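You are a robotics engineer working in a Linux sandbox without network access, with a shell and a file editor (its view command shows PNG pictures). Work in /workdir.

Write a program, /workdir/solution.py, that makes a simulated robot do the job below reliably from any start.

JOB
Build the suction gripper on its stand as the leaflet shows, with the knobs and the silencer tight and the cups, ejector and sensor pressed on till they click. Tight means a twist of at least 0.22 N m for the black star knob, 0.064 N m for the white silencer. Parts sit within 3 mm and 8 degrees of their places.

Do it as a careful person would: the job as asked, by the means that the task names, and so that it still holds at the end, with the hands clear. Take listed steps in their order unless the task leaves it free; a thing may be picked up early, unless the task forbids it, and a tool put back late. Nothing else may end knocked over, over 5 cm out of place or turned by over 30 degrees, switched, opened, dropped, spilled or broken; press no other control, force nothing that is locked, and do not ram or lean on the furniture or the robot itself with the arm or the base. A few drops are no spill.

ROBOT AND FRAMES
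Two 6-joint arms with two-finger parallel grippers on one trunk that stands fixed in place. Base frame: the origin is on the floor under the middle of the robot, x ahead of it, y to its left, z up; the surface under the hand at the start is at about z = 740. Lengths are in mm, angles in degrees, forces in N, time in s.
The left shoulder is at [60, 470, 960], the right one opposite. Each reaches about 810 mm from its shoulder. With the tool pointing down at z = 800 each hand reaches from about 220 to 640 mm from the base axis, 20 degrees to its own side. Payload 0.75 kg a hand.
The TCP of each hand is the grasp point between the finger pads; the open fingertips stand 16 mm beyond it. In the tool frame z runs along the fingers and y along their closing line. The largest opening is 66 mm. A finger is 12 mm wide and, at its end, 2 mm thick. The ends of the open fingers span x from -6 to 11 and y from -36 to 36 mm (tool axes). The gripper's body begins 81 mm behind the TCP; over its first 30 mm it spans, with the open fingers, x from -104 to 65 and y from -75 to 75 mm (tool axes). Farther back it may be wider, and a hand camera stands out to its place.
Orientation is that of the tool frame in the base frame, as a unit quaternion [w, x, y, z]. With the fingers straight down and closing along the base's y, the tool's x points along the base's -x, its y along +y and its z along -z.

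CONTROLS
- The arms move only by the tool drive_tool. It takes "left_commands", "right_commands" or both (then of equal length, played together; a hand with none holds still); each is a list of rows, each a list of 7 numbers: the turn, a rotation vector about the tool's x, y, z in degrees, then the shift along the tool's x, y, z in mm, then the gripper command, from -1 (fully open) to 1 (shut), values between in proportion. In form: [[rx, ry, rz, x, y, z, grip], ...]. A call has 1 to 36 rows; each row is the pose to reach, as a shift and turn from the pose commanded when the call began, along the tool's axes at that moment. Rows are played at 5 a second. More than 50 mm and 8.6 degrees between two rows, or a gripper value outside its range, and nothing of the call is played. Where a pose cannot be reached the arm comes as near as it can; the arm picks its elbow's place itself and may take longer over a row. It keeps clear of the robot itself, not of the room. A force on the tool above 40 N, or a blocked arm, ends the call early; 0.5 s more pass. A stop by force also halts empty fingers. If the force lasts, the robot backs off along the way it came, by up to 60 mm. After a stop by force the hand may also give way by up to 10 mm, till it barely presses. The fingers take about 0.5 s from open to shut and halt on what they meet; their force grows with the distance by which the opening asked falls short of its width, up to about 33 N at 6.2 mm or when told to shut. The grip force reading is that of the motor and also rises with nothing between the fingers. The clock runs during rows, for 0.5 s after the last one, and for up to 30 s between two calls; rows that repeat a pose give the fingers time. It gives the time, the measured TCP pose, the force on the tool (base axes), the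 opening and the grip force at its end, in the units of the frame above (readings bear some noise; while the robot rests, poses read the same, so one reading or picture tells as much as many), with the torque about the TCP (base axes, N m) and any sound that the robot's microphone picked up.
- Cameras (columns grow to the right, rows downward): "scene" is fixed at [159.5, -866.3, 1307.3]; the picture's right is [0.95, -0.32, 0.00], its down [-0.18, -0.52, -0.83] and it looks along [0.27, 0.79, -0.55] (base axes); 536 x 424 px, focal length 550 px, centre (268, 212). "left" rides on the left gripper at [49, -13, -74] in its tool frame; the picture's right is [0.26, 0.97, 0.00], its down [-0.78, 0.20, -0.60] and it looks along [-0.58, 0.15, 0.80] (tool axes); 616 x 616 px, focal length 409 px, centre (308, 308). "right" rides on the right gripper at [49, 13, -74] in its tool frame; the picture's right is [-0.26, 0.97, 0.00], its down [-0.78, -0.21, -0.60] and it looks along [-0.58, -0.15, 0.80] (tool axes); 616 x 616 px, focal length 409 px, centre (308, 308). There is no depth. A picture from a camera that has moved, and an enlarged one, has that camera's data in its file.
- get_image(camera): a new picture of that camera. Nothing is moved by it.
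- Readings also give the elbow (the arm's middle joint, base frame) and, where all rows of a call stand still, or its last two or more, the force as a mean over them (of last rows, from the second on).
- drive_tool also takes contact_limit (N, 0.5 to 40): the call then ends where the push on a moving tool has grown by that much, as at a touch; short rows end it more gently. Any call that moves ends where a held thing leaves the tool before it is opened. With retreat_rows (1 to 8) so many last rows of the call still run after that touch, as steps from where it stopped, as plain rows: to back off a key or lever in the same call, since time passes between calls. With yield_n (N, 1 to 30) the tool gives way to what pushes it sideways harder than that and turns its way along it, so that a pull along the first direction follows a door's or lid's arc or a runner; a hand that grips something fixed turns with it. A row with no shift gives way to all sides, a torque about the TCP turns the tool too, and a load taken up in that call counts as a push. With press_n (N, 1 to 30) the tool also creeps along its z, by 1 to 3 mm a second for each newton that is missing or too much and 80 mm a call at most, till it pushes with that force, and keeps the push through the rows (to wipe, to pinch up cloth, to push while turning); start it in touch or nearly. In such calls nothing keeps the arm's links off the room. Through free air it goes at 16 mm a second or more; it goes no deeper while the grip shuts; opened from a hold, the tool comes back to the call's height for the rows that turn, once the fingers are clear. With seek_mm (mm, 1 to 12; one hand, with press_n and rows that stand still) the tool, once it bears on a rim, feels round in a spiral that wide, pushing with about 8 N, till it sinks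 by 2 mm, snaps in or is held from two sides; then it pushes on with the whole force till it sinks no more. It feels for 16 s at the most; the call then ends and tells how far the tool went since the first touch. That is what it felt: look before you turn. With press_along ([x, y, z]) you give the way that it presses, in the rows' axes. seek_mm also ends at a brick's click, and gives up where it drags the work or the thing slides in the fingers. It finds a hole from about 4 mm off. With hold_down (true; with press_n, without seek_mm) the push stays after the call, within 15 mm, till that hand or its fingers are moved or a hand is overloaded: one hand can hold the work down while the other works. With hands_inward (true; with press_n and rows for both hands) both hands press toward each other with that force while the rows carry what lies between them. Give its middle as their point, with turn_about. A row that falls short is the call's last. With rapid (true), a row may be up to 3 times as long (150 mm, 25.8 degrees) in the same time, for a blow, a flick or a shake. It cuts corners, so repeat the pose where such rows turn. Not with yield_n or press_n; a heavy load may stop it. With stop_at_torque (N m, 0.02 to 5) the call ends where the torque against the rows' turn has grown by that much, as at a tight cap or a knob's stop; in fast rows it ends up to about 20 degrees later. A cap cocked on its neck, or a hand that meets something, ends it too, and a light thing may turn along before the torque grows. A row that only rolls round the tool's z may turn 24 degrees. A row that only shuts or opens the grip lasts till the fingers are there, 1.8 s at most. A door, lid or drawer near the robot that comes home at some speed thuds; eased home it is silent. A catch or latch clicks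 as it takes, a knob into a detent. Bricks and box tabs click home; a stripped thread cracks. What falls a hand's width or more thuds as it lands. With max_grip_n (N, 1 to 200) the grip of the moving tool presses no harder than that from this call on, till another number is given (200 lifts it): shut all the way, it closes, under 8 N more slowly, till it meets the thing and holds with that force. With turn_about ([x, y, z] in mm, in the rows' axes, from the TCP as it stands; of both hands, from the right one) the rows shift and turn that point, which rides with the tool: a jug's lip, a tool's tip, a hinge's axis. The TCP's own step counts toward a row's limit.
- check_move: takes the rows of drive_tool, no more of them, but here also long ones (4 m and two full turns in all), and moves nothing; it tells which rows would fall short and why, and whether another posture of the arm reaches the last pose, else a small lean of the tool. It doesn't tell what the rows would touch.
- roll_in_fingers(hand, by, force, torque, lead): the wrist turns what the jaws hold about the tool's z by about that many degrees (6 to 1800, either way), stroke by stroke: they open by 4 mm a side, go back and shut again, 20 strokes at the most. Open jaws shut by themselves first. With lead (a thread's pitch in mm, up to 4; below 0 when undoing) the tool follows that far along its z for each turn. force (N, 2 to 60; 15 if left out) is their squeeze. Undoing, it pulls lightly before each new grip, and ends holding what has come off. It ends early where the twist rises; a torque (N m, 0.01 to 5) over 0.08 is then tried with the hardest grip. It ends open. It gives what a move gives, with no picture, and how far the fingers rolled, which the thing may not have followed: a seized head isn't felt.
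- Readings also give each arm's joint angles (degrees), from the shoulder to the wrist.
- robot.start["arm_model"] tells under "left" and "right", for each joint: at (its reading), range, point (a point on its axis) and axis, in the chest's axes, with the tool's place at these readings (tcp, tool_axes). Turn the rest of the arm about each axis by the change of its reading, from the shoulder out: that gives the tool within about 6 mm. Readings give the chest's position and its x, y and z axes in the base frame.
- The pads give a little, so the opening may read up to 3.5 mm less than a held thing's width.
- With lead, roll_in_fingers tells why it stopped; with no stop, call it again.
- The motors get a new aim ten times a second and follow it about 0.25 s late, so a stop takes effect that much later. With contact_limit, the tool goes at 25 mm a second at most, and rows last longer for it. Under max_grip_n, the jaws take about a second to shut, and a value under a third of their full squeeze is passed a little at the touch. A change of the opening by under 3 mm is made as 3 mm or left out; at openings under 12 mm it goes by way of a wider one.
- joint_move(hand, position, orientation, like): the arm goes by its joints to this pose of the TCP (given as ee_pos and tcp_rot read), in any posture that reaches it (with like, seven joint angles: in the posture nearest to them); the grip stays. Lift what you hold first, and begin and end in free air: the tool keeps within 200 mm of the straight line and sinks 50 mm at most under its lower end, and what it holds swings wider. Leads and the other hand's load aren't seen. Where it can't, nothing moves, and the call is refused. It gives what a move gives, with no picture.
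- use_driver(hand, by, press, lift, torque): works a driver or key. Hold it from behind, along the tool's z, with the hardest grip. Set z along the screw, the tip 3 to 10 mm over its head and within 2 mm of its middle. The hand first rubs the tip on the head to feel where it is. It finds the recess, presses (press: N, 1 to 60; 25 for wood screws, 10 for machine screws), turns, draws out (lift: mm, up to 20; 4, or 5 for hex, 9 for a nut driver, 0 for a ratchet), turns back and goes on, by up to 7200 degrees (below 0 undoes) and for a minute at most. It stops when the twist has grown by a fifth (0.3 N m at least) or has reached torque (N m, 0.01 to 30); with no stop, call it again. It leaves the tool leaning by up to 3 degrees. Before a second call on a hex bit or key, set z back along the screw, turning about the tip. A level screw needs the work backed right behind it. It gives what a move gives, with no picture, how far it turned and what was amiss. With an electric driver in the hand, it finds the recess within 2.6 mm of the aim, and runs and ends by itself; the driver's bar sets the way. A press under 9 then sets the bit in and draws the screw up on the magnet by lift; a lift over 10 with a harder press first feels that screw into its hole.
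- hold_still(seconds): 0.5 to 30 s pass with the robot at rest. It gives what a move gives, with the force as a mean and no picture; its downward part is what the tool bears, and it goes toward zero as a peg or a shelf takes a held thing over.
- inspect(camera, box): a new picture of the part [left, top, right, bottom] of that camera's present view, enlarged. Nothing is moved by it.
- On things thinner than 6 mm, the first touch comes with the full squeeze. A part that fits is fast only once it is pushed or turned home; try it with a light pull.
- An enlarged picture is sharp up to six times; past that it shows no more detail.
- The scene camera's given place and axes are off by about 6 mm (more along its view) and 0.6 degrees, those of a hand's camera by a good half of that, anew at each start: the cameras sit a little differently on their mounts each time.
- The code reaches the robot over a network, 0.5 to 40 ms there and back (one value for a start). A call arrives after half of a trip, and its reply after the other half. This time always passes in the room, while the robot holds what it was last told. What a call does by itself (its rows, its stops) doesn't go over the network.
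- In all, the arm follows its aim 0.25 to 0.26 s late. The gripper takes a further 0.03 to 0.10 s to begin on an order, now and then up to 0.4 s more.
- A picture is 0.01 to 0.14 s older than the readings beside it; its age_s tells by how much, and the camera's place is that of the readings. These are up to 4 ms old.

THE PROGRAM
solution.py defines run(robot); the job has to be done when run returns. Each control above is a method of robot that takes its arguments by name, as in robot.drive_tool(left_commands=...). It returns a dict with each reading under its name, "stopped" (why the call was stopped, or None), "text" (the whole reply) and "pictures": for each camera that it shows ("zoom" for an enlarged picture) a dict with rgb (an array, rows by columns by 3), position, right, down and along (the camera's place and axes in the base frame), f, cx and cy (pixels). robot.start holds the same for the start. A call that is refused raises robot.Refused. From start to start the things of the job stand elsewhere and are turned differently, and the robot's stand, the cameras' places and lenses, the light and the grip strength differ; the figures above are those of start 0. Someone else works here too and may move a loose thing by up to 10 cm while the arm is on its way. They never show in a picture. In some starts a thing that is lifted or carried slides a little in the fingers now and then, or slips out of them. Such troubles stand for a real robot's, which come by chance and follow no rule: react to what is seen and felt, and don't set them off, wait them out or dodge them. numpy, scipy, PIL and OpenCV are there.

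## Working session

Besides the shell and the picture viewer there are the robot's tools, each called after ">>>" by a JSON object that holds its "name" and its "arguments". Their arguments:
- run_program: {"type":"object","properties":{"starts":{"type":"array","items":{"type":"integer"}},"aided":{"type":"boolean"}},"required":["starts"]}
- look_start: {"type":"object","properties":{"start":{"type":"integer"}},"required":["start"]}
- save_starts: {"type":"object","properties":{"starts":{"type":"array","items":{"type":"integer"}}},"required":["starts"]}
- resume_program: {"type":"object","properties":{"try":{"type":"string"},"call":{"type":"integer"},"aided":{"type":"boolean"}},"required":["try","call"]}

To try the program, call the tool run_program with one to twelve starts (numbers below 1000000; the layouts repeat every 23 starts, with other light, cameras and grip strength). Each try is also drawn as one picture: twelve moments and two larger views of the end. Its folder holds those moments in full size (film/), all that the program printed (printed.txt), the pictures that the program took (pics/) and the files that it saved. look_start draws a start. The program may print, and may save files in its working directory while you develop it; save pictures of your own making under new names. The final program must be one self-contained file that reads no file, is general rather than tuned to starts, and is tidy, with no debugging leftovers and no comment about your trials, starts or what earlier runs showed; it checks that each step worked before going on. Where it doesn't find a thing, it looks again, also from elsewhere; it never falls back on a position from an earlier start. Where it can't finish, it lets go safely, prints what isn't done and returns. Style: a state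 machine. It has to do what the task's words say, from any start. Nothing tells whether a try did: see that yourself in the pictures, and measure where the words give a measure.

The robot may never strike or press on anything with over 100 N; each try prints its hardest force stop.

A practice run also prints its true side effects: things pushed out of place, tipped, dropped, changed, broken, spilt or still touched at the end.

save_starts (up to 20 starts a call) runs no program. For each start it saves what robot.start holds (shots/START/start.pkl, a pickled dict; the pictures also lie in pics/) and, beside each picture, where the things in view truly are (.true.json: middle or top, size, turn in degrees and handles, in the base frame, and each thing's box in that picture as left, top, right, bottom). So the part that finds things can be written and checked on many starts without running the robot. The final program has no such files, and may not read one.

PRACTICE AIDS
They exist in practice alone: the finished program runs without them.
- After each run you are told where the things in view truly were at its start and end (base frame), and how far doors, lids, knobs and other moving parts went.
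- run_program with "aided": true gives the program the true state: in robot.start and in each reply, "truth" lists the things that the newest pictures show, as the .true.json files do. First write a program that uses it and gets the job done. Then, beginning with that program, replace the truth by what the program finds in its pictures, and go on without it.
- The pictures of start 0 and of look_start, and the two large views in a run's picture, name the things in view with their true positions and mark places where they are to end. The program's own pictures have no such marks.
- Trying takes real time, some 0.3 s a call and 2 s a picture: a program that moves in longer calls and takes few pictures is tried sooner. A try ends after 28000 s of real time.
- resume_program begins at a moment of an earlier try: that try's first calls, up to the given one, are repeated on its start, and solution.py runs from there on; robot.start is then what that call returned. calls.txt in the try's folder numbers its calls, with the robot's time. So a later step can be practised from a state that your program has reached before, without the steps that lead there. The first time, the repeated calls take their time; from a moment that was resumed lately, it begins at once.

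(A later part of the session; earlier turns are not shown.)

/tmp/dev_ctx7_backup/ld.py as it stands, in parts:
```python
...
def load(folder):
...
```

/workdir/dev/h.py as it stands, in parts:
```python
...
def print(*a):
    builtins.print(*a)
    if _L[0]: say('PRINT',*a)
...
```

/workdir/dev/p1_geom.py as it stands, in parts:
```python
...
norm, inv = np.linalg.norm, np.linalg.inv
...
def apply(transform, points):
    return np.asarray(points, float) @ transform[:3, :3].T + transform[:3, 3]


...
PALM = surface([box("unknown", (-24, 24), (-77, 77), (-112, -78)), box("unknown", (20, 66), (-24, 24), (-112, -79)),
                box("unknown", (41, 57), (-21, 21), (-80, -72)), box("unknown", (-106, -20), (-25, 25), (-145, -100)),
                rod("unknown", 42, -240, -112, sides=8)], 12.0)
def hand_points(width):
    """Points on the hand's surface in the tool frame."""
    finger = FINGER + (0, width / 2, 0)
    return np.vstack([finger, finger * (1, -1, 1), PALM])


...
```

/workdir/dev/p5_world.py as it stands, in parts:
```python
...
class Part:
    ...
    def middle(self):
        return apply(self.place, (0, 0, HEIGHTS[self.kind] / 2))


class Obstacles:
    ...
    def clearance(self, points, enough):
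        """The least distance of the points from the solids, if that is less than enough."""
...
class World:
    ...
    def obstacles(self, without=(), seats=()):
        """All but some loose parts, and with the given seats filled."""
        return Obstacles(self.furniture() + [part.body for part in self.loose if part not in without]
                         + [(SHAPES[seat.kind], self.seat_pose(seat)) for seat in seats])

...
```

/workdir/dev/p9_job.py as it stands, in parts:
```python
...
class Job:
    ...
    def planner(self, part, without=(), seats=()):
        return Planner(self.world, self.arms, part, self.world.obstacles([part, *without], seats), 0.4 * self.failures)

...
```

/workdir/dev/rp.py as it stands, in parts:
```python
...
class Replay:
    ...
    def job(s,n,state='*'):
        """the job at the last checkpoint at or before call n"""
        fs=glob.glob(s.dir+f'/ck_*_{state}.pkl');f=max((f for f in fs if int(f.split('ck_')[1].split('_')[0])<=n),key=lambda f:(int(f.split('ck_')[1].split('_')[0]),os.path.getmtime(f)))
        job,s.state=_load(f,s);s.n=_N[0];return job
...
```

>>> {"name": "run_program", "arguments": {"starts": [96,97,98,99,100,101], "aided": true}}

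```text
start 96: the program ran to its end; ended at 2196 s after 1033 calls; force stops 0; side effects: none; picture: runs/057_start96/film.png
truly, at the start (base frame, mm): green spring middle [490.0, 25.0, 751.0], turned 123.0 degrees; red cross arm middle [421.0, 346.0, 769.0], turned -90.0 degrees; red cross arm middle [364.0, -174.0, 769.0], turned 179.0 degrees; green spring middle [479.0, 63.0, 751.0], turned 81.0 degrees; green spring middle [565.0, -83.0, 751.0], turned -137.0 degrees; brass collar middle [232.0, 317.0, 746.0], turned 30.0 degrees; brass collar middle [523.0, 248.0, 746.0], turned 18.0 degrees; brass collar middle [204.0, -213.0, 746.0], turned 76.0 degrees; green spring middle [536.0, -162.0, 751.0], turned 37.0 degrees; brass collar middle [584.0, -266.0, 746.0], turned -134.0 degrees; blue suction cup middle [469.0, 557.0, 754.0], turned 62.0 degrees; blue suction cup middle [461.0, 472.0, 754.0], turned -125.0 degrees; black star knob middle [497.0, 176.0, 753.0], turned 13.0 degrees; blue suction cup middle [249.0, 21.0, 754.0], turned 99.0 degrees; blue suction cup middle [258.0, -121.0, 754.0], turned -64.0 degrees; grey vacuum ejector middle [338.0, 460.0, 751.0], turned -166.0 degrees
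truly, at the end (base frame, mm): green spring middle [415.0, 240.0, 813.0], turned -18.0 degrees; red cross arm middle [350.0, 240.0, 819.0], turned -90.0 degrees; red cross arm middle [350.0, 21.0, 819.0], turned 90.0 degrees; green spring middle [284.0, 241.0, 813.0], turned 48.0 degrees; green spring middle [415.0, 21.0, 813.0], turned -105.0 degrees; brass collar middle [284.0, 241.0, 830.0], turned 0.0 degrees; brass collar middle [416.0, 241.0, 830.0], turned 20.0 degrees; brass collar middle [819.0, -135.0, 747.0], turned 128.0 degrees; brass collar middle [284.0, 21.0, 830.0], turned 0.0 degrees; blue suction cup middle [469.0, 557.0, 754.0], turned 62.0 degrees; blue suction cup middle [461.0, 472.0, 754.0], turned -125.0 degrees; black star knob middle [349.0, 241.0, 815.0], turned -27.0 degrees; blue suction cup middle [336.0, 615.0, 754.0], turned 127.0 degrees; blue suction cup middle [258.0, -121.0, 754.0], turned -64.0 degrees; grey vacuum ejector middle [349.0, 159.0, 808.0], turned -90.0 degrees; black star knob middle [349.0, 21.0, 815.0], turned -105.0 degrees
left star knob, align: the part has left the fingers
right star knob, align: the part has left the fingers
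sensor, align: the part has left the fingers
ejector, align: the part has left the fingers
silencer, grasp: the part is not where it was
silencer, align: the part has left the fingers
second left spring, align: the part has left the fingers
second right collar, align: the part has left the fingers
second right collar, verify: the part is not on its seat
first right collar, align: the part has left the fingers
first right collar, verify: the part is not on its seat
No part was found for the first right collar.
Not done: first right collar, first left cup, second left cup, first right cup, second right cup.
done 1033 14 cpu 165 MB 370

start 97: the program ran to its end; ended at 800 s after 350 calls; force stops 0; side effects: none; picture: runs/057_start97/film.png
truly, at the start (base frame, mm): green spring middle [555.0, 289.0, 751.0], turned -157.0 degrees; red cross arm middle [445.0, 372.0, 769.0], turned -92.0 degrees; red cross arm middle [286.0, -95.0, 769.0], turned -71.0 degrees; green spring middle [403.0, 485.0, 751.0], turned 127.0 degrees; green spring middle [481.0, 304.0, 751.0], turned 20.0 degrees; brass collar middle [542.0, 235.0, 746.0], turned -8.0 degrees; brass collar middle [457.0, 463.0, 746.0], turned 126.0 degrees; brass collar middle [481.0, -137.0, 746.0], turned -145.0 degrees; brass collar middle [520.0, 81.0, 746.0], turned 45.0 degrees; blue suction cup middle [380.0, 534.0, 754.0], turned 81.0 degrees; blue suction cup middle [497.0, 523.0, 754.0], turned 116.0 degrees; black star knob middle [529.0, -14.0, 753.0], turned 141.0 degrees; blue suction cup middle [349.0, -355.0, 754.0], turned 39.0 degrees; blue suction cup middle [276.0, -254.0, 754.0], turned 169.0 degrees; grey vacuum ejector middle [286.0, 544.0, 751.0], turned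 -3.0 degrees; black star knob middle [501.0, 161.0, 753.0], turned 38.0 degrees
truly, at the end (base frame, mm): green spring middle [555.0, 289.0, 751.0], turned -157.0 degrees; red cross arm middle [350.0, 241.0, 819.0], turned -90.0 degrees; red cross arm middle [349.0, 21.0, 819.0], turned -90.0 degrees; green spring middle [403.0, 485.0, 751.0], turned 127.0 degrees; green spring middle [481.0, 304.0, 751.0], turned 20.0 degrees; brass collar middle [542.0, 235.0, 746.0], turned -8.0 degrees; brass collar middle [457.0, 463.0, 746.0], turned 126.0 degrees; brass collar middle [481.0, -137.0, 746.0], turned -145.0 degrees; green spring middle [485.0, -332.0, 751.0], turned 38.0 degrees; brass collar middle [520.0, 81.0, 746.0], turned 45.0 degrees; blue suction cup middle [380.0, 534.0, 754.0], turned 81.0 degrees; blue suction cup middle [497.0, 523.0, 754.0], turned 116.0 degrees; black star knob middle [213.0, 85.0, 753.0], turned -107.0 degrees; blue suction cup middle [349.0, -355.0, 754.0], turned 39.0 degrees; blue suction cup middle [276.0, -254.0, 754.0], turned 169.0 degrees; grey vacuum ejector middle [286.0, 544.0, 751.0], turned -3.0 degrees
left star knob, align: the part has left the fingers
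right star knob, align: the part has left the fingers
right star knob, approach: the part is not where it was
right star knob, approach: the part is not where it was
right star knob, approach: the part is not where it was
right star knob, approach: the part is not where it was
right star knob, approach: the part is not where it was
right star knob, approach: the part is not where it was
right star knob, approach: the part is not where it was
right star knob, approach: the part is not where it was
Not done: right star knob, sensor, ejector, silencer, first left spring, second left spring, first right spring, second right spring, first left collar, second left collar, first right collar, second right collar, first left cup, second left cup, first right cup, second right cup.
done 350 3 cpu 79 MB 354

start 98: the program ran to its end; ended at 1514 s after 659 calls; force stops 0; side effects: none; picture: runs/057_start98/film.png
truly, at the start (base frame, mm): green spring middle [508.0, 201.0, 751.0], turned -168.0 degrees; red cross arm middle [594.0, 309.0, 769.0], turned -171.0 degrees; red cross arm middle [449.0, -273.0, 769.0], turned 94.0 degrees; green spring middle [474.0, 237.0, 751.0], turned -32.0 degrees; green spring middle [400.0, -224.0, 751.0], turned 144.0 degrees; brass collar middle [381.0, 257.0, 746.0], turned -58.0 degrees; brass collar middle [417.0, 261.0, 746.0], turned 98.0 degrees; brass collar middle [485.0, -97.0, 746.0], turned -135.0 degrees; green spring middle [469.0, -394.0, 751.0], turned 128.0 degrees; brass collar middle [451.0, -336.0, 746.0], turned 85.0 degrees; blue suction cup middle [316.0, 432.0, 754.0], turned 108.0 degrees; blue suction cup middle [250.0, 184.0, 754.0], turned 103.0 degrees; black star knob middle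 [496.0, -19.0, 753.0], turned 166.0 degrees; blue suction cup middle [252.0, -247.0, 754.0], turned 173.0 degrees; blue suction cup middle [514.0, -337.0, 754.0], turned -39.0 degrees; grey vacuum ejector middle [349.0, 324.0, 751.0], turned -129.0 degrees
truly, at the end (base frame, mm): green spring middle [508.0, 201.0, 751.0], turned -168.0 degrees; red cross arm middle [351.0, 140.0, 819.0], turned -91.0 degrees; red cross arm middle [348.0, -80.0, 819.0], turned 89.0 degrees; green spring middle [474.0, 237.0, 751.0], turned -32.0 degrees; green spring middle [400.0, -224.0, 751.0], turned 144.0 degrees; brass collar middle [381.0, 257.0, 746.0], turned -58.0 degrees; brass collar middle [417.0, 261.0, 746.0], turned 98.0 degrees; brass collar middle [485.0, -97.0, 746.0], turned -135.0 degrees; green spring middle [469.0, -394.0, 751.0], turned 128.0 degrees; brass collar middle [451.0, -336.0, 746.0], turned 85.0 degrees; blue suction cup middle [316.0, 432.0, 754.0], turned 108.0 degrees; blue suction cup middle [250.0, 184.0, 754.0], turned 103.0 degrees; black star knob middle [349.0, -80.0, 815.0], turned -90.0 degrees; blue suction cup middle [252.0, -247.0, 754.0], turned 173.0 degrees; blue suction cup middle [293.0, -441.0, 754.0], turned -133.0 degrees; grey vacuum ejector middle [349.0, 324.0, 751.0], turned -129.0 degrees
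left star knob, align: the part has left the fingers
right star knob, align: the part has left the fingers
right star knob, approach: no grasp is within reach
right star knob, grasp: the part is not where it was
right star knob, grasp: the part is not where it was
right star knob, approach: the part is not where it was
sensor, align: the part has left the fingers
sensor, approach: no grasp is within reach
sensor, approach: no grasp is within reach
sensor, approach: no grasp is within reach
sensor, approach: no grasp is within reach
sensor, approach: no grasp is within reach
sensor, approach: no grasp is within reach
sensor, approach: no grasp is within reach
sensor, approach: no grasp is within reach
Not done: sensor, ejector, silencer, first left spring, second left spring, first right spring, second right spring, first left collar, second left collar, first right collar, second right collar, first left cup, second left cup, first right cup, second right cup.
done 659 4 cpu 202 MB 382

start 99: the program ran to its end; ended at 978 s after 432 calls; force stops 0; side effects: none; picture: runs/057_start99/film.png
truly, at the start (base frame, mm): green spring middle [499.0, 30.0, 751.0], turned 140.0 degrees; red cross arm middle [410.0, 279.0, 769.0], turned 81.0 degrees; red cross arm middle [272.0, -463.0, 769.0], turned -83.0 degrees; green spring middle [429.0, -210.0, 751.0], turned -35.0 degrees; green spring middle [502.0, 78.0, 751.0], turned 63.0 degrees; brass collar middle [241.0, 345.0, 746.0], turned 37.0 degrees; brass collar middle [291.0, 365.0, 746.0], turned -3.0 degrees; brass collar middle [289.0, -256.0, 746.0], turned -132.0 degrees; green spring middle [489.0, -245.0, 751.0], turned 105.0 degrees; brass collar middle [289.0, -202.0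, 746.0], turned 117.0 degrees; blue suction cup middle [250.0, 176.0, 754.0], turned -7.0 degrees; blue suction cup middle [549.0, 294.0, 754.0], turned 75.0 degrees; black star knob middle [540.0, 160.0, 753.0], turned 139.0 degrees; blue suction cup middle [562.0, -229.0, 754.0], turned 117.0 degrees; blue suction cup middle [410.0, -385.0, 754.0], turned 139.0 degrees; grey vacuum ejector middle [494.0, 353.0, 751.0], turned -7.0 degrees
truly, at the end (base frame, mm): green spring middle [499.0, 30.0, 751.0], turned 140.0 degrees; red cross arm middle [349.0, 141.0, 819.0], turned 90.0 degrees; red cross arm middle [349.0, -80.0, 819.0], turned -90.0 degrees; green spring middle [429.0, -210.0, 751.0], turned -35.0 degrees; green spring middle [502.0, 78.0, 751.0], turned 63.0 degrees; brass collar middle [241.0, 345.0, 746.0], turned 37.0 degrees; brass collar middle [291.0, 365.0, 746.0], turned -3.0 degrees; brass collar middle [288.0, -256.0, 746.0], turned -132.0 degrees; green spring middle [489.0, -245.0, 751.0], turned 105.0 degrees; brass collar middle [289.0, -202.0, 746.0], turned 117.0 degrees; blue suction cup middle [250.0, 176.0, 754.0], turned -7.0 degrees; blue suction cup middle [549.0, 294.0, 754.0], turned 75.0 degrees; black star knob middle [349.0, 141.0, 815.0], turned 110.0 degrees; blue suction cup middle [562.0, -229.0, 754.0], turned 117.0 degrees; blue suction cup middle [352.0, -516.0, 753.0], turned 15.0 degrees; grey vacuum ejector middle [494.0, 353.0, 751.0], turned -7.0 degrees
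left star knob, align: the part has left the fingers
right star knob, align: the part has left the fingers
right star knob, grasp: the part is not where it was
right star knob, grasp: the part is not where it was
right star knob, grasp: the part is not where it was
right star knob, screw: the fingers have missed the part
right star knob, verify: the part is not on its seat
No part was found for the right star knob.
Not done: right star knob, sensor, ejector, silencer, first left spring, second left spring, first right spring, second right spring, first left collar, second left collar, first right collar, second right collar, first left cup, second left cup, first right cup, second right cup.
done 432 3 cpu 118 MB 354

start 100: the program ran to its end; ended at 1411 s after 697 calls; force stops 0; side effects: sg muffler on the floor; picture: runs/057_start100/film.png
truly, at the start (base frame, mm): green spring middle [509.0, 300.0, 751.0], turned -136.0 degrees; red cross arm middle [368.0, 326.0, 769.0], turned -102.0 degrees; red cross arm middle [506.0, -148.0, 769.0], turned 115.0 degrees; green spring middle [234.0, 259.0, 751.0], turned 127.0 degrees; green spring middle [494.0, -329.0, 751.0], turned -148.0 degrees; brass collar middle [588.0, 322.0, 746.0], turned -95.0 degrees; brass collar middle [618.0, 368.0, 746.0], turned -82.0 degrees; brass collar middle [307.0, -143.0, 746.0], turned 3.0 degrees; green spring middle [611.0, 113.0, 751.0], turned -46.0 degrees; brass collar middle [595.0, 50.0, 746.0], turned -170.0 degrees; blue suction cup middle [590.0, 463.0, 754.0], turned 81.0 degrees; blue suction cup middle [503.0, 440.0, 754.0], turned -5.0 degrees; black star knob middle [524.0, 142.0, 753.0], turned 50.0 degrees; blue suction cup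 middle [421.0, -263.0, 754.0], turned -155.0 degrees; blue suction cup middle [302.0, -277.0, 754.0], turned 54.0 degrees; grey vacuum ejector middle [276.0, 423.0, 751.0], turned 134.0 degrees
truly, at the end (base frame, mm): green spring middle [509.0, 300.0, 751.0], turned -136.0 degrees; red cross arm middle [401.0, 190.0, 819.0], turned -91.0 degrees; red cross arm middle [400.0, -30.0, 819.0], turned 90.0 degrees; green spring middle [234.0, 259.0, 751.0], turned 127.0 degrees; green spring middle [494.0, -329.0, 751.0], turned -148.0 degrees; brass collar middle [588.0, 322.0, 746.0], turned -95.0 degrees; brass collar middle [618.0, 368.0, 746.0], turned -82.0 degrees; brass collar middle [307.0, -143.0, 746.0], turned 3.0 degrees; green spring middle [611.0, 113.0, 751.0], turned -46.0 degrees; brass collar middle [595.0, 50.0, 746.0], turned -170.0 degrees; blue suction cup middle [590.0, 463.0, 754.0], turned 81.0 degrees; blue suction cup middle [503.0, 440.0, 754.0], turned -5.0 degrees; black star knob middle [401.0, 190.0, 815.0], turned -30.0 degrees; blue suction cup middle [421.0, -263.0, 754.0], turned -155.0 degrees; blue suction cup middle [302.0, -277.0, 754.0], turned 54.0 degrees; grey vacuum ejector middle [400.0, 108.0, 808.0], turned -90.0 degrees
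left star knob, align: the part has left the fingers
right star knob, align: the part has left the fingers
sensor, align: the part has left the fingers
ejector, align: the part has left the fingers
silencer, align: the part has left the fingers
No part was found for the silencer.
Not done: silencer, first left spring, second left spring, first right spring, second right spring, first left collar, second left collar, first right collar, second right collar, first left cup, second left cup, first right cup, second right cup.
done 697 6 cpu 118 MB 354

start 101: the program ran to its end; ended at 2354 s after 1154 calls; force stops 0; side effects: none; picture: runs/057_start101/film.png
truly, at the start (base frame, mm): green spring middle [484.0, 128.0, 751.0], turned -178.0 degrees; red cross arm middle [278.0, 315.0, 769.0], turned 76.0 degrees; red cross arm middle [372.0, -262.0, 769.0], turned 111.0 degrees; green spring middle [239.0, -110.0, 751.0], turned -141.0 degrees; brass collar middle [477.0, 244.0, 746.0], turned 43.0 degrees; brass collar middle [379.0, 196.0, 746.0], turned 49.0 degrees; brass collar middle [519.0, -215.0, 746.0], turned 126.0 degrees; green spring middle [492.0, 23.0, 751.0], turned -173.0 degrees; brass collar middle [185.0, -413.0, 746.0], turned -163.0 degrees; blue suction cup middle [441.0, 328.0, 754.0], turned 117.0 degrees; blue suction cup middle [524.0, 201.0, 754.0], turned -49.0 degrees; blue suction cup middle [548.0, -278.0, 754.0], turned 22.0 degrees; blue suction cup middle [369.0, -492.0, 754.0], turned 75.0 degrees; grey vacuum ejector middle [529.0, 351.0, 751.0], turned 162.0 degrees; black star knob middle [618.0, -261.0, 753.0], turned 76.0 degrees; white silencer middle [466.0, -341.0, 749.0], turned 104.0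 degrees
truly, at the end (base frame, mm): red cross arm middle [351.0, 90.0, 819.0], turned 90.0 degrees; red cross arm middle [350.0, -130.0, 819.0], turned 90.0 degrees; green spring middle [415.0, -131.0, 813.0], turned -81.0 degrees; green spring middle [284.0, -129.0, 813.0], turned -22.0 degrees; brass collar middle [417.0, 90.0, 830.0], turned 13.0 degrees; green spring middle [416.0, 89.0, 813.0], turned 143.0 degrees; blue suction cup middle [285.0, 90.0, 851.0], turned 70.0 degrees; blue suction cup middle [417.0, 89.0, 851.0], turned -81.0 degrees; black star knob middle [349.0, -130.0, 815.0], turned -164.0 degrees; blue suction cup middle [284.0, -130.0, 851.0], turned 52.0 degrees; blue suction cup middle [416.0, -130.0, 851.0], turned 121.0 degrees; grey vacuum ejector middle [350.0, 8.0, 808.0], turned -90.0 degrees; black star knob middle [351.0, 90.0, 815.0], turned 99.0 degrees; white silencer middle [350.0, 8.0, 833.0], turned 95.0 degrees; part sensor middle [350.0, -66.0, 812.0], turned 102.0 degrees
right star knob, align: the part has left the fingers
left star knob, align: the part has left the fingers
sensor, align: the part has left the fingers
ejector, align: the part has left the fingers
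silencer, grasp: the part is not where it was
silencer, align: the part has left the fingers
second left spring, align: the part has left the fingers
second left spring, verify: the part is not on its seat
first right collar, align: the part has left the fingers
first right collar, verify: the part is not on its seat
second right collar, align: the part has left the fingers
second right collar, verify: the part is not on its seat
The suction gripper is built.
done 1154 19 cpu 206 MB 356
```

```bash
cd /workdir && f(){ awk -v k="$2" '$0~k{f=1} f' runs/057_start$1/log.txt | grep -vE "drive|stand sup|drift|base |load sup|in hand" | head -$3 | cut -c1-190; }; echo == 97; f 97 "DROPPED right star" 50; echo == 98; f 98 "DROPPED sensor" 32; echo == 99; f 99 "DROPPED right star" 75
```

```text
== 97
      DROPPED right star knob 1 [353.2  18.8 802. ] []
      PRINT right star knob, align: the part has left the fingers
recover right star knob @266
look_at_seat right star knob @268
  270 pic l
      fallen sup 0.14 n 10 err 0.54 sd [4.01, 4.12, 5.19, 1.25, 1.74, 2.61]
      FALLEN [12.6 -0.5  3.1 -1.1 -5.4  2.7]
      fallen sup 0.17 n 12 err 0.40 sd [7.7, 3.88, 4.6, 1.32, 2.58, 2.38]
      FALLEN [ 5.9 -3.8  4.7 -1.2 -4.3  5.8]
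      fallen sup 0.17 n 13 err 0.29 sd [6.03, 5.4, 3.41, 2.46, 2.37, 2.15]
      FALLEN [12.9 -5.6  6.2 -2.6 -2.9 11.9]
  272 pic l
      fallen sup 0.18 n 12 err 0.43 sd [3.93, 8.39, 4.5, 3.13, 2.31, 2.17]
      FALLEN [10.4  1.   1.8 -0.3 -4.   2.5]
      fallen sup 0.19 n 13 err 0.35 sd [4.48, 9.0, 4.03, 3.31, 2.65, 2.59]
      FALLEN [ 7.7 -1.   0.1 -0.1 -2.9  7.8]
      fallen sup 0.14 n 10 err 0.55 sd [5.38, 9.0, 4.75, 3.37, 3.14, 3.15]
      FALLEN [ 5.4  2.8  7.  -0.6 -1.3 12.2]
  275 pic l
      fallen sup 0.18 n 11 err 0.53 sd [5.36, 6.81, 3.05, 2.72, 3.35, 3.0]
      FALLEN [-14.2   0.4  -4.   -0.6   3.3   0.7]
      fallen sup 0.15 n 9 err 0.61 sd [6.8, 8.38, 3.9, 3.2, 3.34, 2.91]
      FALLEN [-11.   -1.5  -4.   -1.    3.2   6.7]
      fallen sup 0.10 n 7 err 0.20 sd [6.76, 8.17, 4.75, 3.15, 2.41, 2.56]
      FALLEN [ 5.3  2.8 -0.8  1.1 -0.6 12.2]
look_round right star knob @275
  277 pic l
  279 pic l
choose right star knob @279
approach right star knob @279
  282 pic l
      part sup 0.41 n 26 err 0.61 sd [0.4, 0.4, 1.97, 0.58, 0.23, 1.47]
      PRINT right star knob, approach: the part is not where it was
recover right star knob @282
look_round right star knob @284
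  286 pic l
  288 pic l
choose right star knob @288
approach right star knob @288
  291 pic l
      part sup 0.34 n 23 err 0.42 sd [0.4, 0.4, 1.54, 0.34, 0.26, 1.49]
      PRINT right star knob, approach: the part is not where it was
recover right star knob @291
look_round right star knob @293
  295 pic l
  297 pic l
choose right star knob @297
approach right star knob @297
  300 pic l
      part sup 0.33 n 22 err 0.32 sd [0.4, 0.4, 1.4, 0.27, 0.32, 1.47]
== 98
      DROPPED sensor 1 [347.4 -15.5 790. ] []
      PRINT sensor, align: the part has left the fingers
recover sensor @533
look_at_seat sensor @535
  537 pic r
      fallen sup 0.37 n 19 err 0.45 sd [1.34, 5.6, 8.73, 3.39, 0.64, 3.29]
      FALLEN [ 0.5 -0.   1.3 -0.4  0.4  0.1]
      fallen sup 0.38 n 20 err 0.65 sd [1.1, 1.65, 9.18, 1.58, 0.49, 4.02]
      FALLEN [-0.4  0.7  0.   0.1  0.5  6.6]
      fallen sup 0.43 n 25 err 0.52 sd [0.8, 0.99, 8.42, 0.84, 0.35, 3.08]
      FALLEN [-0.9 -6.6 -0.2 -1.8  0.7 11.9]
  539 pic r
      fallen sup 0.60 n 32 err 0.44 sd [0.76, 0.77, 7.34, 0.48, 0.56, 2.72]
      FALLEN [-4.8 -5.5 -0.2 -3.4  4.3  0.6]
      fallen sup 0.32 n 16 err 0.61 sd [1.9, 2.48, 8.96, 1.24, 1.14, 4.13]
      FALLEN [ 0.7  1.   0.3 -0.6  0.7  5.7]
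      fallen sup 0.47 n 32 err 0.40 sd [0.96, 1.01, 7.85, 0.84, 1.13, 3.51]
      FALLEN [ 5.5  1.3 -0.5 -1.7  2.  11.9]
  542 pic r
      fallen sup 0.57 n 23 err 0.45 sd [5.77, 2.96, 7.75, 1.87, 3.47, 3.25]
      FALLEN [ 4.  -9.5 -0.3 -1.2 -3.   2.3]
      fallen sup 0.38 n 24 err 0.62 sd [1.16, 0.96, 8.98, 1.14, 0.83, 4.13]
      FALLEN [ 1.7  2.6 -0.1 -0.4  1.3  6.7]
      fallen sup 0.36 n 25 err 0.47 sd [0.9, 0.87, 8.27, 0.98, 0.72, 3.92]
      FALLEN [ 2.2  2.   0.4 -1.6  0.1 12.1]
look_round sensor @542
  544 pic r
  546 pic r
choose sensor @546
search sensor @546
  548 pic r
  550 pic r
== 99
      DROPPED right star knob 1 [349.5 -79.4 802. ] []
      PRINT right star knob, align: the part has left the fingers
recover right star knob @268
look_at_seat right star knob @270
  272 pic r
      fallen sup 0.22 n 13 err 0.53 sd [9.37, 8.95, 3.89, 2.88, 2.95, 2.24]
      FALLEN [ -1.6 -12.9  -5.   -4.2   0.3  -0.1]
      fallen sup 0.22 n 16 err 0.64 sd [5.71, 4.62, 3.85, 2.27, 1.97, 3.12]
      FALLEN [-12.2  10.8   4.3   2.6   2.6   5.5]
      fallen sup 0.21 n 16 err 0.46 sd [5.24, 2.53, 3.8, 1.04, 1.97, 2.1]
      FALLEN [ 3.4  1.9 -0.5  0.2  1.5 11.7]
  274 pic r
      fallen sup 0.21 n 13 err 0.49 sd [4.46, 7.79, 4.62, 2.5, 2.19, 2.03]
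      FALLEN [ 4.2 -5.8  2.6 -2.2 -4.1  0.9]
      fallen sup 0.16 n 11 err 0.46 sd [5.98, 8.19, 4.62, 2.78, 2.85, 2.55]
      FALLEN [ 4.6 -4.4  8.  -3.1 -2.4  6.9]
      fallen sup 0.17 n 12 err 0.50 sd [5.93, 5.99, 3.18, 2.37, 2.77, 2.28]
      FALLEN [ 3.6  5.8 -5.1  2.5 -0.7 12.4]
  277 pic r
      fallen sup 0.23 n 13 err 0.35 sd [5.91, 8.24, 3.24, 2.88, 2.21, 2.23]
      FALLEN [ -4.7 -13.6   2.5  -4.1  -0.1  -0.3]
      fallen sup 0.29 n 19 err 0.50 sd [5.82, 8.12, 2.93, 3.11, 2.26, 3.05]
      FALLEN [ 8.5  9.7 -5.2  4.1 -2.8  8.4]
      fallen sup 0.22 n 15 err 0.46 sd [6.41, 6.7, 2.87, 2.96, 2.51, 2.82]
      FALLEN [ 8.1  6.6 -3.9  2.4 -2.8 12.7]
look_round right star knob @277
  279 pic r
  281 pic r
choose right star knob @281
search right star knob @281
  283 pic r
choose right star knob @283
approach right star knob @283
  285 pic r
      part sup 0.48 n 33 err 0.67 sd [0.4, 0.4, 1.73, 0.41, 0.24, 1.17]
      moved [-0.   0.   1.4 -0.  -0.2 -0. ]
grasp right star knob @285
      move right lean 0 w 34 [48.0, 42.0] pad [0.  0.  6.5] cost 0.35 seated True at [ 378.2 -389.6  753.2]
  287 pic r
      part sup 0.31 n 30 err 0.61 sd [0.4, 0.4, 1.5, 0.38, 0.21, 0.83]
      PRINT right star knob, grasp: the part is not where it was
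recover right star knob @287
look_round right star knob @289
  291 pic r
  293 pic r
choose right star knob @293
approach right star knob @293
  295 pic r
      part sup 0.51 n 34 err 0.70 sd [0.4, 0.4, 1.63, 0.39, 0.26, 1.17]
      moved [-0.   0.   1.8 -0.3  0.  -0.1]
grasp right star knob @295
      move right lean 0 w 34 [48.0, 42.0] pad [0.  0.  6.5] cost 0.57 seated True at [ 378.1 -389.3  752.7]
  297 pic r
      part sup 0.38 n 36 err 0.58 sd [0.4, 0.4, 1.41, 0.26, 0.31, 0.76]
      PRINT right star knob, grasp: the part is not where it was
recover right star knob @297
look_round right star knob @299
  301 pic r
  303 pic r
choose right star knob @303
approach right star knob @303
  305 pic r
      part sup 0.47 n 33 err 0.68 sd [0.4, 0.4, 1.85, 0.32, 0.32, 1.26]
      moved [-0.  -0.   0.4  0.1 -0.  -0.1]
grasp right star knob @305
      move right lean 0 w 34 [48.0, 42.0] pad [0.  0.  6.5] cost 1.79 seated True at [ 379.1 -388.6  752.5]
  307 pic r
      part sup 0.36 n 36 err 0.71 sd [0.4, 0.4, 1.27, 0.24, 0.23, 0.7]
      PRINT right star knob, grasp: the part is not where it was
recover right star knob @307
look_round right star knob @309
  311 pic r
  313 pic r
choose right star knob @313
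approach right star knob @313
```

```bash
cd /workdir && grep -E -A3 "^approach sensor" runs/057_start98/log.txt | tail -30 | cut -c1-140 | grep -E "approach|pic|part" | tail -8; grep -B3 "^choose sensor" runs/057_start98/log.txt | grep -E "pic|choose" | tail -12 | tr '\n' ' '; python3 - <<'E'
import pickle
for s,kind in ((98,'sensor'),(99,'knob'),(97,'knob')):
    rec,_=pickle.load(open(f'/workdir/runs/057_start{s}/rec.pkl','rb'))
    seen=[]
    for n,k,r in rec:
        tr=r.get('truth')
        tr=tr.get('things') if isinstance(tr,dict) else tr
        for t in tr or []:
            if kind in t['name']:
                e=(tuple(t['centre']),t['tilt'])
                if n>(530 if s==98 else 262) and e not in [x[1] for x in seen]: seen.append((n,e,t.get('box')))
    print(s,seen[:6])
E
python3 dev/vn.py 057_start97 s=420 282:220,130,400,310 291:220,130,400,310 279r; cp m.png m2.png; python3 dev/vn.py 057_start99 s=420 285:220,130,400,310 287:220,130,400,310 297:220,130,400,310;  python3 -c "
from PIL import Image
a=Image.open('m2.png');b=Image.open('m.png');c=Image.new('RGB',(a.width,a.height+b.height));c.paste(a,(0,0));c.paste(b,(0,a.height));c.save('m.png')"
```

```text
approach sensor @578
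      PRINT sensor, approach: no grasp is within reach
approach sensor @613
      PRINT sensor, approach: no grasp is within reach
approach sensor @620
      PRINT sensor, approach: no grasp is within reach
approach sensor @655
      PRINT sensor, approach: no grasp is within reach
  611 pic l   613 pic l choose sensor @613   618 pic r   620 pic r choose sensor @620   624 pic r   626 pic r choose sensor @626   653 pic l   655 pic l choose sensor @655 98 [(618, ((196.0, -73.0, 749.0), 90), None)]
99 [(263, ((349.0, 141.0, 815.0), 0), None), (263, ((522.0, -441.0, 780.0), 1), None), (264, ((349.0, -83.0, 840.0), 1), None), (265, ((379.0, -392.0, 755.0), 57), None), (266, ((377.0, -393.0, 755.0), 59), None), (321, ((378.0, -393.0, 755.0), 59), None)]
97 [(263, ((209.0, 97.0, 761.0), 144), None), (263, ((350.0, 241.0, 815.0), 0), None), (264, ((213.0, 85.0, 753.0), 180), None)]
```

View /workdir/m.png

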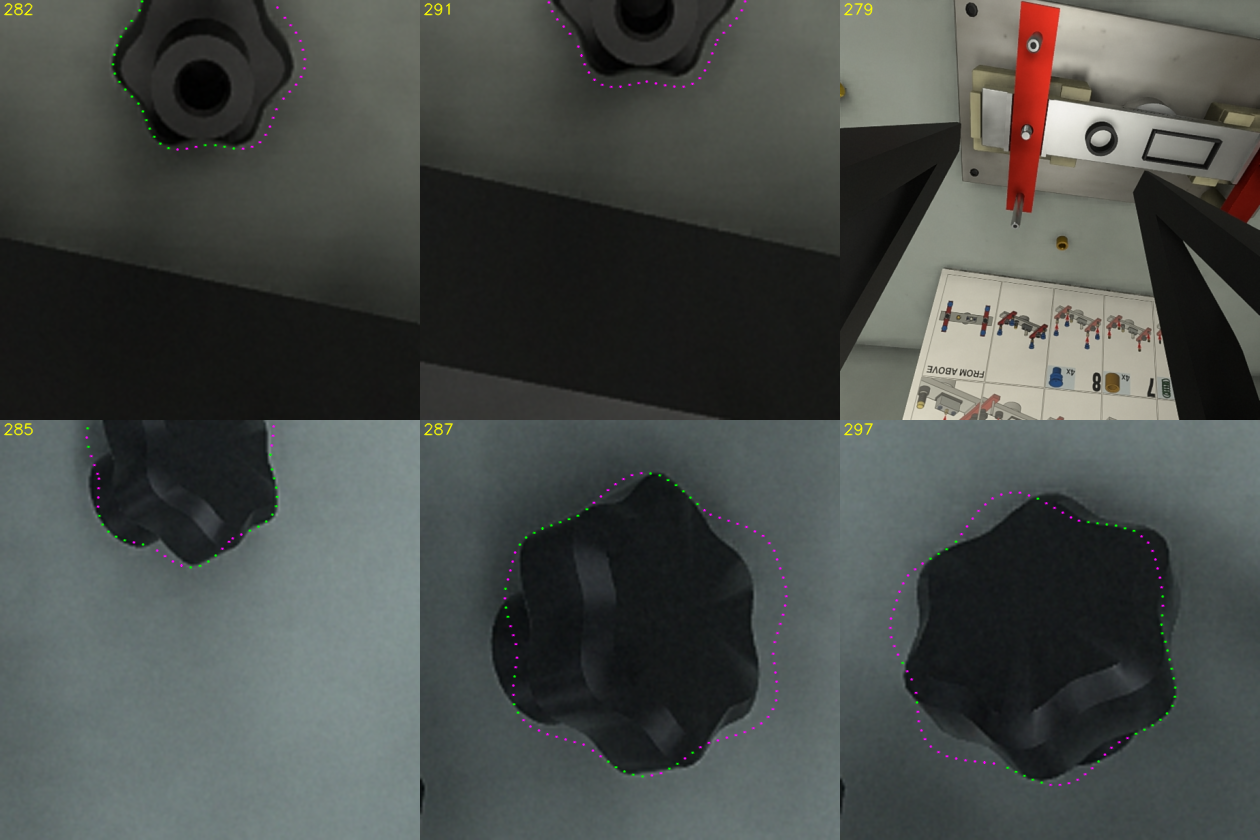

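```bash
cd /workdir/dev && grep -n "RESTS\|REVERSIBLE\|REVERSAL\|PERIODS" p*.py | cut -c1-170; sed -n '/^def rest/,/^RESTS/p;/^RESTS/,/^$/p' p*.py | head -50; cat p6_find.py
```

```text
p1_geom.py:236:PERIODS = {"arm": 180, "ejector": 180}  # the other parts fit their seats however they are turned
p1_geom.py:237:REVERSIBLE = ("spring", "collar")
p1_geom.py:238:REVERSAL = shift(z=26) @ spin(y=180)  # turns the ejector's body over into its own place
p1_geom.py:253:    return place @ spin(z=yaw - wrap(yaw, PERIODS[kind]) if kind in PERIODS else yaw)
p1_geom.py:264:RESTS = {kind: [resting(kind, tilt) for tilt in [(0, 0, 0)] + TILTS.get(kind, [(0, 90, 0)])] for kind in SHAPES}
p2_vision.py:232:    return evidence(place @ REVERSAL) > evidence(place) + 20
p6_find.py:108:        for floor, (index, rest) in itertools.product(floors, enumerate(RESTS[kind])):
p6_find.py:109:            period = dict(PERIODS, knob=60).get(kind, 1) if abs(rest[2, 2]) > 0.9 else 180 if kind in REVERSIBLE else 360
p8_plan.py:87:        self.tools = np.array([spin(z=angle) @ tool for angle in range(0, 360, PERIODS.get(kind, 15))])
p8_plan.py:121:        if part.kind in REVERSIBLE and not self.upright:
p8_plan.py:136:            for rest in RESTS[kind][:1 if self.upright else 2]:
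p8_plan.py:137:                period = PERIODS.get(kind, 1) if rest[2, 2] > 0.9 else 360
p9_job.py:230:            part.place = view.camera @ fit.place @ REVERSAL
p9_job.py:236:        part.place = place if part.kind in (*PERIODS, "knob") else nearest_twin(part.kind, place, part.place)
def resting(kind, tilt=(0, 0, 0)):
    """Pose of a part that rests on a level surface, with its middle above the origin."""
    place = spin(*tilt) @ shift(z=-HEIGHTS[kind] / 2)
    return shift(z=-min(apply(place, solid.corners)[:, 2].min() for solid in SHAPES[kind])) @ place


# The ways in which a part can rest besides standing upright.
TILTS = {"arm": [(101, 0, 0)], "ejector": [(90, 0, 0), (0, 90, 0)], "cup": [(0, 80, 0), (0, 180, 0)]}
RESTS = {kind: [resting(kind, tilt) for tilt in [(0, 0, 0)] + TILTS.get(kind, [(0, 90, 0)])] for kind in SHAPES}
RESTS = {kind: [resting(kind, tilt) for tilt in [(0, 0, 0)] + TILTS.get(kind, [(0, 90, 0)])] for kind in SHAPES}



# ---------------------------------------------------------------- finding the loose parts

# The materials that give the parts away, in the order of the search, with the least area of a patch in mm^2.
CLUES = {"red": (600, ["arm"]), "blue": (200, ["cup"]), "grey": (300, ["ejector"]), "black": (60, ["knob", "silencer"]),
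         "brass": (40, ["sensor", "collar"]), "green": (50, ["spring"])}
LYING = ("sensor", "silencer", "ejector")  # these are more likely to lie than to stand


def background(view, mask):
    """The look of a plain surface that fills most of a mask, spread smoothly over the picture."""
    small, mask = (cv2.resize(np.float32(image), None, fx=1 / 8, fy=1 / 8, interpolation=cv2.INTER_AREA)
                   for image in (view.looks, mask))
    ground = np.median(small[mask >= min(0.99, mask.max())], axis=0)
    for width, tolerance in ((10, (0.06, 0.07, 0.12)), (6, (0.025, 0.03, 0.05))):
        weight = np.float32((mask > 0.99) & np.all(abs(small - ground) < tolerance, axis=-1))[..., None]
        total = cv2.GaussianBlur(small * weight, (0, 0), width) + 1e-3 * ground
        ground = total / (cv2.GaussianBlur(weight, (0, 0), width)[..., None] + 1e-3)
    return cv2.resize(ground, tuple(view.size))


def material_scores(looks):
    """For each material, how much each pixel looks like it (1) or not (-1), given its difference from the ground."""
    def ramp(values, low, high):
        return np.clip(2 * (values - low) / (high - low) - 1, -1, 1)

    red, yellow, light = cv2.split(looks)
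    plain = ramp(np.hypot(red, yellow), 0.26, 0.16)
    rules = {
        "red": [ramp(red - yellow, 0.05, 0.35), ramp(red, 0.25, 0.55)],
        "blue": [ramp(yellow, -0.3, -0.55), ramp(red, -0.1, -0.25)],
        "navy": [ramp(yellow, -0.08, -0.25), ramp(red, -0.35, -0.2)],
        "green": [ramp(red, -0.02, -0.11), ramp(yellow, -0.12, -0.02)],
        "brass": [ramp(yellow, 0.14, 0.32), ramp(yellow - red, -0.1, 0.1), ramp(red, -0.05, 0.05)],
        "black": [ramp(light, -0.1, -0.2), plain],
        "white": [ramp(red + 0.6 * light, 0.0, 0.04), plain],
        "steel": [ramp(red + 0.3 * yellow + 0.15 * abs(light), 0.012, 0.04), plain, ramp(light, -0.4, -0.3)],
        "grey": [ramp(0.4 * np.minimum(red, 0.03) - yellow, 0.02, 0.06), plain, ramp(light, -0.3, -0.2)],
    }
    scores = {material: np.minimum.reduce(terms) for material, terms in rules.items()}
    glare = np.minimum.reduce([ramp(light, 0.03, 0.07), ramp(yellow + red, 0.04, 0.1), np.full_like(light, 0.6)])
    shade = np.minimum.reduce([ramp(light, -0.04, -0.1), ramp(red - yellow, 0.0, 0.03), plain, np.full_like(light, 0.3)])
    return dict(scores, yellow=scores["brass"], brass=np.maximum(scores["brass"], glare),
                unknown=np.maximum(scores["brass"], 0.5),
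                grey=np.maximum(scores["grey"], shade),
                green=cv2.morphologyEx(scores["green"], cv2.MORPH_CLOSE, np.ones((7, 7))))


def level_frame(part):
    """A level frame at a part's middle, given in the part."""
    return inv(part.place) @ pose(part.middle)


class Finder:
    """Searches a hand's picture for the parts that rest on the table or on the stand's plate."""

    def __init__(self, view, world):
        self.view, self.world = view, world
        load = [] if view.arm.load is None else [(SHAPES[view.arm.load.kind], view.tool @ view.arm.load.place)]
        self.things = view.bodies(world.furniture() + load)
        fingers, (_, stand), *rest = self.things
        self.free = ~view.hidden([fingers, (STAND[1:], stand), *rest], 3)
        self.plate = view.hidden([(STAND[:1], stand)], 0)
        grid = np.stack(np.meshgrid(*map(np.arange, view.size)), axis=-1)
        self.near = world.in_range(view.on_level(grid, TABLE + 10), 15)
        self.looks = view.looks - background(view, self.free & self.near & ~self.plate)
        self.looks[self.plate] = (view.looks - background(view, self.free & self.plate))[self.plate]
        self.bare = np.all(abs(self.looks) < (0.03, 0.04, 0.13), axis=-1) & self.free
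        self.scores = {material: score * self.free for material, score in material_scores(self.looks).items()}

    def compare(self, kind, places, reach):
        """Shifts each candidate place to where the picture shows its materials best; gives the best of them all."""
        view, solids = self.view, SHAPES[kind]
        materials = list(dict.fromkeys(solid.material for solid in solids))
        middles = np.array([apply(place, (0, 0, HEIGHTS[kind] / 2)) for place in places])
        to_camera = inv(view.camera)
        centre, depth = view.pixels(middles.mean(0)), apply(to_camera, middles.mean(0))[2]
        zoom = min(1.0, (0.5 if kind == "arm" else 1.0) * depth / view.f)
        outlines = [[(view.project(apply(to_camera @ place, solid.corners)) - centre) * zoom for solid in solids]
                    for place in places]
        half = int(min(200, max(abs(points).max() for outline in outlines for points in outline))) + 2
        border = int(reach * view.f / depth * zoom) + 1
        warp, size = np.c_[np.eye(2) * zoom, half + border - centre * zoom], (2 * (half + border) + 1,) * 2
        scores = cv2.warpAffine(cv2.merge([self.scores[material] for material in materials]), warp, size)
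        best = (-np.inf,)
        for place, middle, outline in zip(places, middles, outlines):
            sketch = np.zeros((2 * half + 1, 2 * half + 1, len(materials)), np.float32)
            centres = np.array([apply(place, solid.corners.mean(0)) for solid in solids])
            for index in np.argsort(centres[:, 2] - 0.1 * apply(to_camera, centres)[:, 2]):
                colour = [float(material == solids[index].material) for material in materials]
                cv2.fillConvexPoly(sketch, cv2.convexHull(np.int32((outline[index] + half) * 16)), colour, shift=4)
            _, merit, _, corner = cv2.minMaxLoc(cv2.matchTemplate(scores, sketch, cv2.TM_CCORR))
            if merit > best[0]:
                best = merit, sketch.sum(2), corner, place, middle
        merit, sketch, (left, top), place, middle = best
        free = cv2.warpAffine(np.float32(self.free), warp, size)[top:top + len(sketch), left:left + len(sketch)]
        moved = view.on_level(view.pixels(middle) + (np.array([left, top]) - border) / zoom, middle[2])
        part, shown = Part(kind, shift(*moved - middle) @ place), (free * sketch).sum()
        part.merit, part.match, part.shown = merit / zoom ** 2, merit / max(shown, 1.0), shown / max(sketch.sum(), 1.0)
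        return part

    def explain(self, kind, clue, pixel):
        """The resting pose of a kind of part that best explains a patch of its telling material."""
        marks = [solid.corners.mean(0) for solid in SHAPES[kind] if solid.material.replace("yellow", "brass") == clue]
        floors = [TABLE] + [TABLE + PLATE] * bool(self.world.off_plate(self.view.on_level(pixel, TABLE + PLATE + 6)) < 0)
        options = []
        for floor, (index, rest) in itertools.product(floors, enumerate(RESTS[kind])):
            period = dict(PERIODS, knob=60).get(kind, 1) if abs(rest[2, 2]) > 0.9 else 180 if kind in REVERSIBLE else 360
            places = []
            for yaw in range(0, period, 6 if kind == "arm" else 15):
                mark = apply(spin(z=yaw) @ rest, np.mean(marks, axis=0))
                places.append(shift(*self.view.on_level(pixel, floor + mark[2]) - mark) @ spin(z=yaw) @ rest)
            part = self.compare(kind, places, 50 if kind == "arm" else 10)
            if (self.world.off_plate(part.middle) < 0) == (floor > TABLE) and self.world.in_range(part.middle):
                part.rest = index
                options.append(part)
        return options

    def refine(self, part):
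        """Fits a part's outline to the edges in the picture, and rates how well they bear it out."""
        view = self.view
        rocking = 6.0 if part.rest and part.kind in ("arm", "knob", "cup") else 0.4
        guess = inv(view.camera) @ part.place
        reach = np.clip(2.5 * view.f / guess[2, 3], 4, 12) * (2 if part.kind == "arm" else 1)
        fit = Fit(view, SHAPES[part.kind], guess, [rocking, rocking, 10, 6, 6, 1.5], self.things,
                  (reach, reach * 0.6, 3, 2), level_frame(part), spacing=3.0)
        part.place, part.support = view.camera @ fit.place, fit.support
        sight = view.camera[:3, 3] - part.middle
        part.doubt = norm(sight) ** 2 / sight[2] / (part.shown * max(fit.support, 0.1))
        return fit.support - 0.3 * min(fit.error, 2)

    def identify(self, clue, pixel):
        """The part that a patch of a telling material belongs to, if any."""
        options = [part for kind in CLUES[clue][1] for part in self.explain(kind, clue, pixel)]
        most = max([part.merit for part in options], default=0)
        rated = []
        for part in options:
            usual = part.rest == (part.kind in LYING)
            whole = part.shown > (0.45 if usual and part.kind == "arm" else 0.7 if usual else 0.85)
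            if part.merit > (0.4 if usual else 0.6) * most and part.match > 0.2:
                rating = self.refine(part) + 0.6 * part.merit / most + usual * min(part.doubt, 600) / 1500
                rated.append((rating, len(rated), part if whole and part.support > 0.45 else None))
        return max(rated)[2] if rated else None

    def is_gone(self, part):
        """Whether the picture shows the bare ground where a part was."""
        sight = self.view.camera[:3, 3] - part.middle
        if norm(sight) > min(640, 1.8 * sight[2]) or not self.view.inside(self.view.pixels(part.middle), 10):
            return False
        covered = self.view.hidden(self.view.bodies([part.body])[1:], 0)
        empty = self.bare & (abs(self.looks[..., 2]) < 0.06)
        return empty[covered].sum() > 0.8 * max(covered.sum(), 1) and self.compare(part.kind, [part.place], 7).match < 0

    def search(self):
        view, found, taken = self.view, [], np.zeros_like(self.free)
        for clue, (least, _) in CLUES.items():
            patches = cv2.morphologyEx(np.uint8((self.scores[clue] > 0.35) & self.near), cv2.MORPH_CLOSE, np.ones((5, 5)))
            for _ in range(2):
                _, labels, stats, centres = cv2.connectedComponentsWithStats(patches & ~taken)
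                for label in 1 + np.argsort(-stats[1:, 4])[:12]:
                    sight = view.camera[:3, 3] - view.on_level(centres[label], TABLE + 10)
                    area = stats[label, 4] * (norm(sight) / view.f) ** 2
                    plausible = norm(sight) < min(700, 1.9 * sight[2]) and least < area < 3000 + 20 * least
                    part = self.identify(clue, centres[label]) if plausible else None
                    if part:
                        covered = view.hidden(view.bodies([part.body])[1:], 3)
                        around = (cv2.dilate(np.uint8(covered), np.ones((21, 21))) > covered) & self.free & ~taken
                    if part and self.bare[around].sum() > 0.45 * around.sum():
                        found.append(part)
                        taken |= covered
                        for score in self.scores.values():
                            score[covered] = np.minimum(score[covered], 0)
                    else:
                        patches[labels == label] = 0
        return found
```

```bash
cd /workdir/dev && sed -n '/^def star/,/^$/p;/"knob":/p' p1_geom.py | head -20; grep -n -i "bench" p*.py | cut -c1-200; sed -n '/    def observe/,/^    def [a-z_]*(self/p' p5_world.py; cat > t83.py <<'E'
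from rp import *
R=Replay('057_start98');job=R.job(655,'approach');p=job.part
builtins.print(p.kind,p.middle,p.place[:3,2],p.support,[ (q.kind,q.middle.round()) for q in job.world.loose if norm(q.middle-p.middle)<150])
pl=job.planner(p);builtins.print('finite picks',np.isfinite(pl.picks).sum((1,2,3)))
keys=sorted(map(tuple,np.argwhere(np.isfinite(pl.picks))),key=pl.picks.__getitem__);rows=[]
for a,place,g,h in keys:
    tool=pl.sources[place]@pl.holds[g,h];gr=pl.grasps[g]
    fingers=np.vstack([hand_points(w)[:-len(PALM)] for w in (gr.width+7,gr.width)])
    rows.append((min(pl.obstacles.clearance(apply(tool,fingers),6.),pl.obstacles.clearance(apply(tool,PALM),12.)-6),pl.obstacles.clearance(apply(tool,fingers),6.),pl.obstacles.clearance(apply(tool,PALM),12.),gr.lean,tool[:3,2].round(2)))
rows.sort(key=lambda r:-r[0])
for r in rows[:6]: builtins.print(r)
E
python3 t83.py
```

```text
    "knob": [rod("black", 9, 0, 14)] + [lobe(angle) for angle in range(0, 360, 60)],
p1_geom.py:207:BENCH, FOOT = (96.0, -177.0, -140.0), (82.0, -140.0, -48.0)
p1_geom.py:208:# The bench as it shows in pictures, from midway between the shoulders.
p1_geom.py:209:ARM_BENCH = [box("unknown", (-100, 102), (-610, 610), (-220, -100)), box("unknown", (-100, 122), (-610, 610), (-177, -140))]
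p4_arm.py:71:        """Whether the hand keeps clear of the bench that carries the arms, of its own arm's foot and of the wall."""
p4_arm.py:75:                for out, (extent, bottom, top) in ((x, BENCH), (np.hypot(x, y), FOOT))]
p5_world.py:49:    def __init__(self, bench):
p5_world.py:50:        self.bench, self.stand, self.leaflet = bench, None, None
p5_world.py:56:        things = [(STAND, self.stand), (LEAFLET, self.leaflet), (ARM_BENCH, self.bench)]
p8_plan.py:75:    """The way of a hand that leaves a place, for each mm of height: straight up, but aslant from under the robot's bench."""
    def observe(self, view):
        """Brings the map of the table and the list of loose parts up to date; gives the parts in the picture."""
        finder = Finder(view, self)
        shown, pixels = self.cells_in(view)
        dark = cv2.morphologyEx(np.uint8(finder.looks[..., 2] < -0.15), cv2.MORPH_OPEN, np.ones((45, 45)))
        self.seen |= shown & (view.sample(dark, pixels) == 0)
        self.table |= shown & (view.sample(np.uint8(finder.bare & finder.near & ~finder.plate), pixels) > 0)
        unconfirmed, found = list(self.loose), []
        for part in finder.search():
            alike = [old for old in unconfirmed if old.kind == part.kind]
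            old = min(alike, key=lambda old: norm(old.middle - part.middle), default=None)
            if old is None or norm(old.middle - part.middle) > (60 if part.kind == "arm" else 16):
                self.loose.append(part)
                old = part
            else:
                unconfirmed.remove(old)
                if part.doubt < max(1.2 * old.doubt, 330):
                    vars(old).update(vars(part))
            found.append(old)
        for old in unconfirmed:
            if finder.is_gone(old) or any(norm(old.middle - part.middle) < 12 and part.doubt < old.doubt for part in found):
                self.loose.remove(old)
        return found

    def calibrate(self):
sensor [191.39 -72.91 749.06] [ 1.   -0.07 -0.  ] 0.7954545454545454 [('sensor', array([191., -73., 749.]))]
finite picks [11 51]
(np.float64(-4.53658012602628), np.float64(2.2771041066196744), np.float64(1.46341987397372), np.int64(75), array([-0.26,  0.02, -0.97]))
(np.float64(-4.53658012602628), np.float64(2.2771041066196744), np.float64(1.46341987397372), np.int64(75), array([-0.26,  0.02, -0.97]))
(np.float64(-4.6735977529559705), np.float64(0.39858680430469917), np.float64(1.3264022470440295), np.int64(-60), array([-0.47, -0.17, -0.87]))
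(np.float64(-6.702933710385992), np.float64(-6.702933710385992), np.float64(1.033145314130138), np.int64(75), array([-0.26,  0.02, -0.97]))
(np.float64(-7.037866836982289), np.float64(4.484269895304379), np.float64(-1.037866836982289), np.int64(-75), array([-0.26,  0.02, -0.97]))
(np.float64(-7.75573664534852), np.float64(3.639373836872778), np.float64(-1.7557366453485201), np.int64(-60), array([-0.5 ,  0.03, -0.87]))
```

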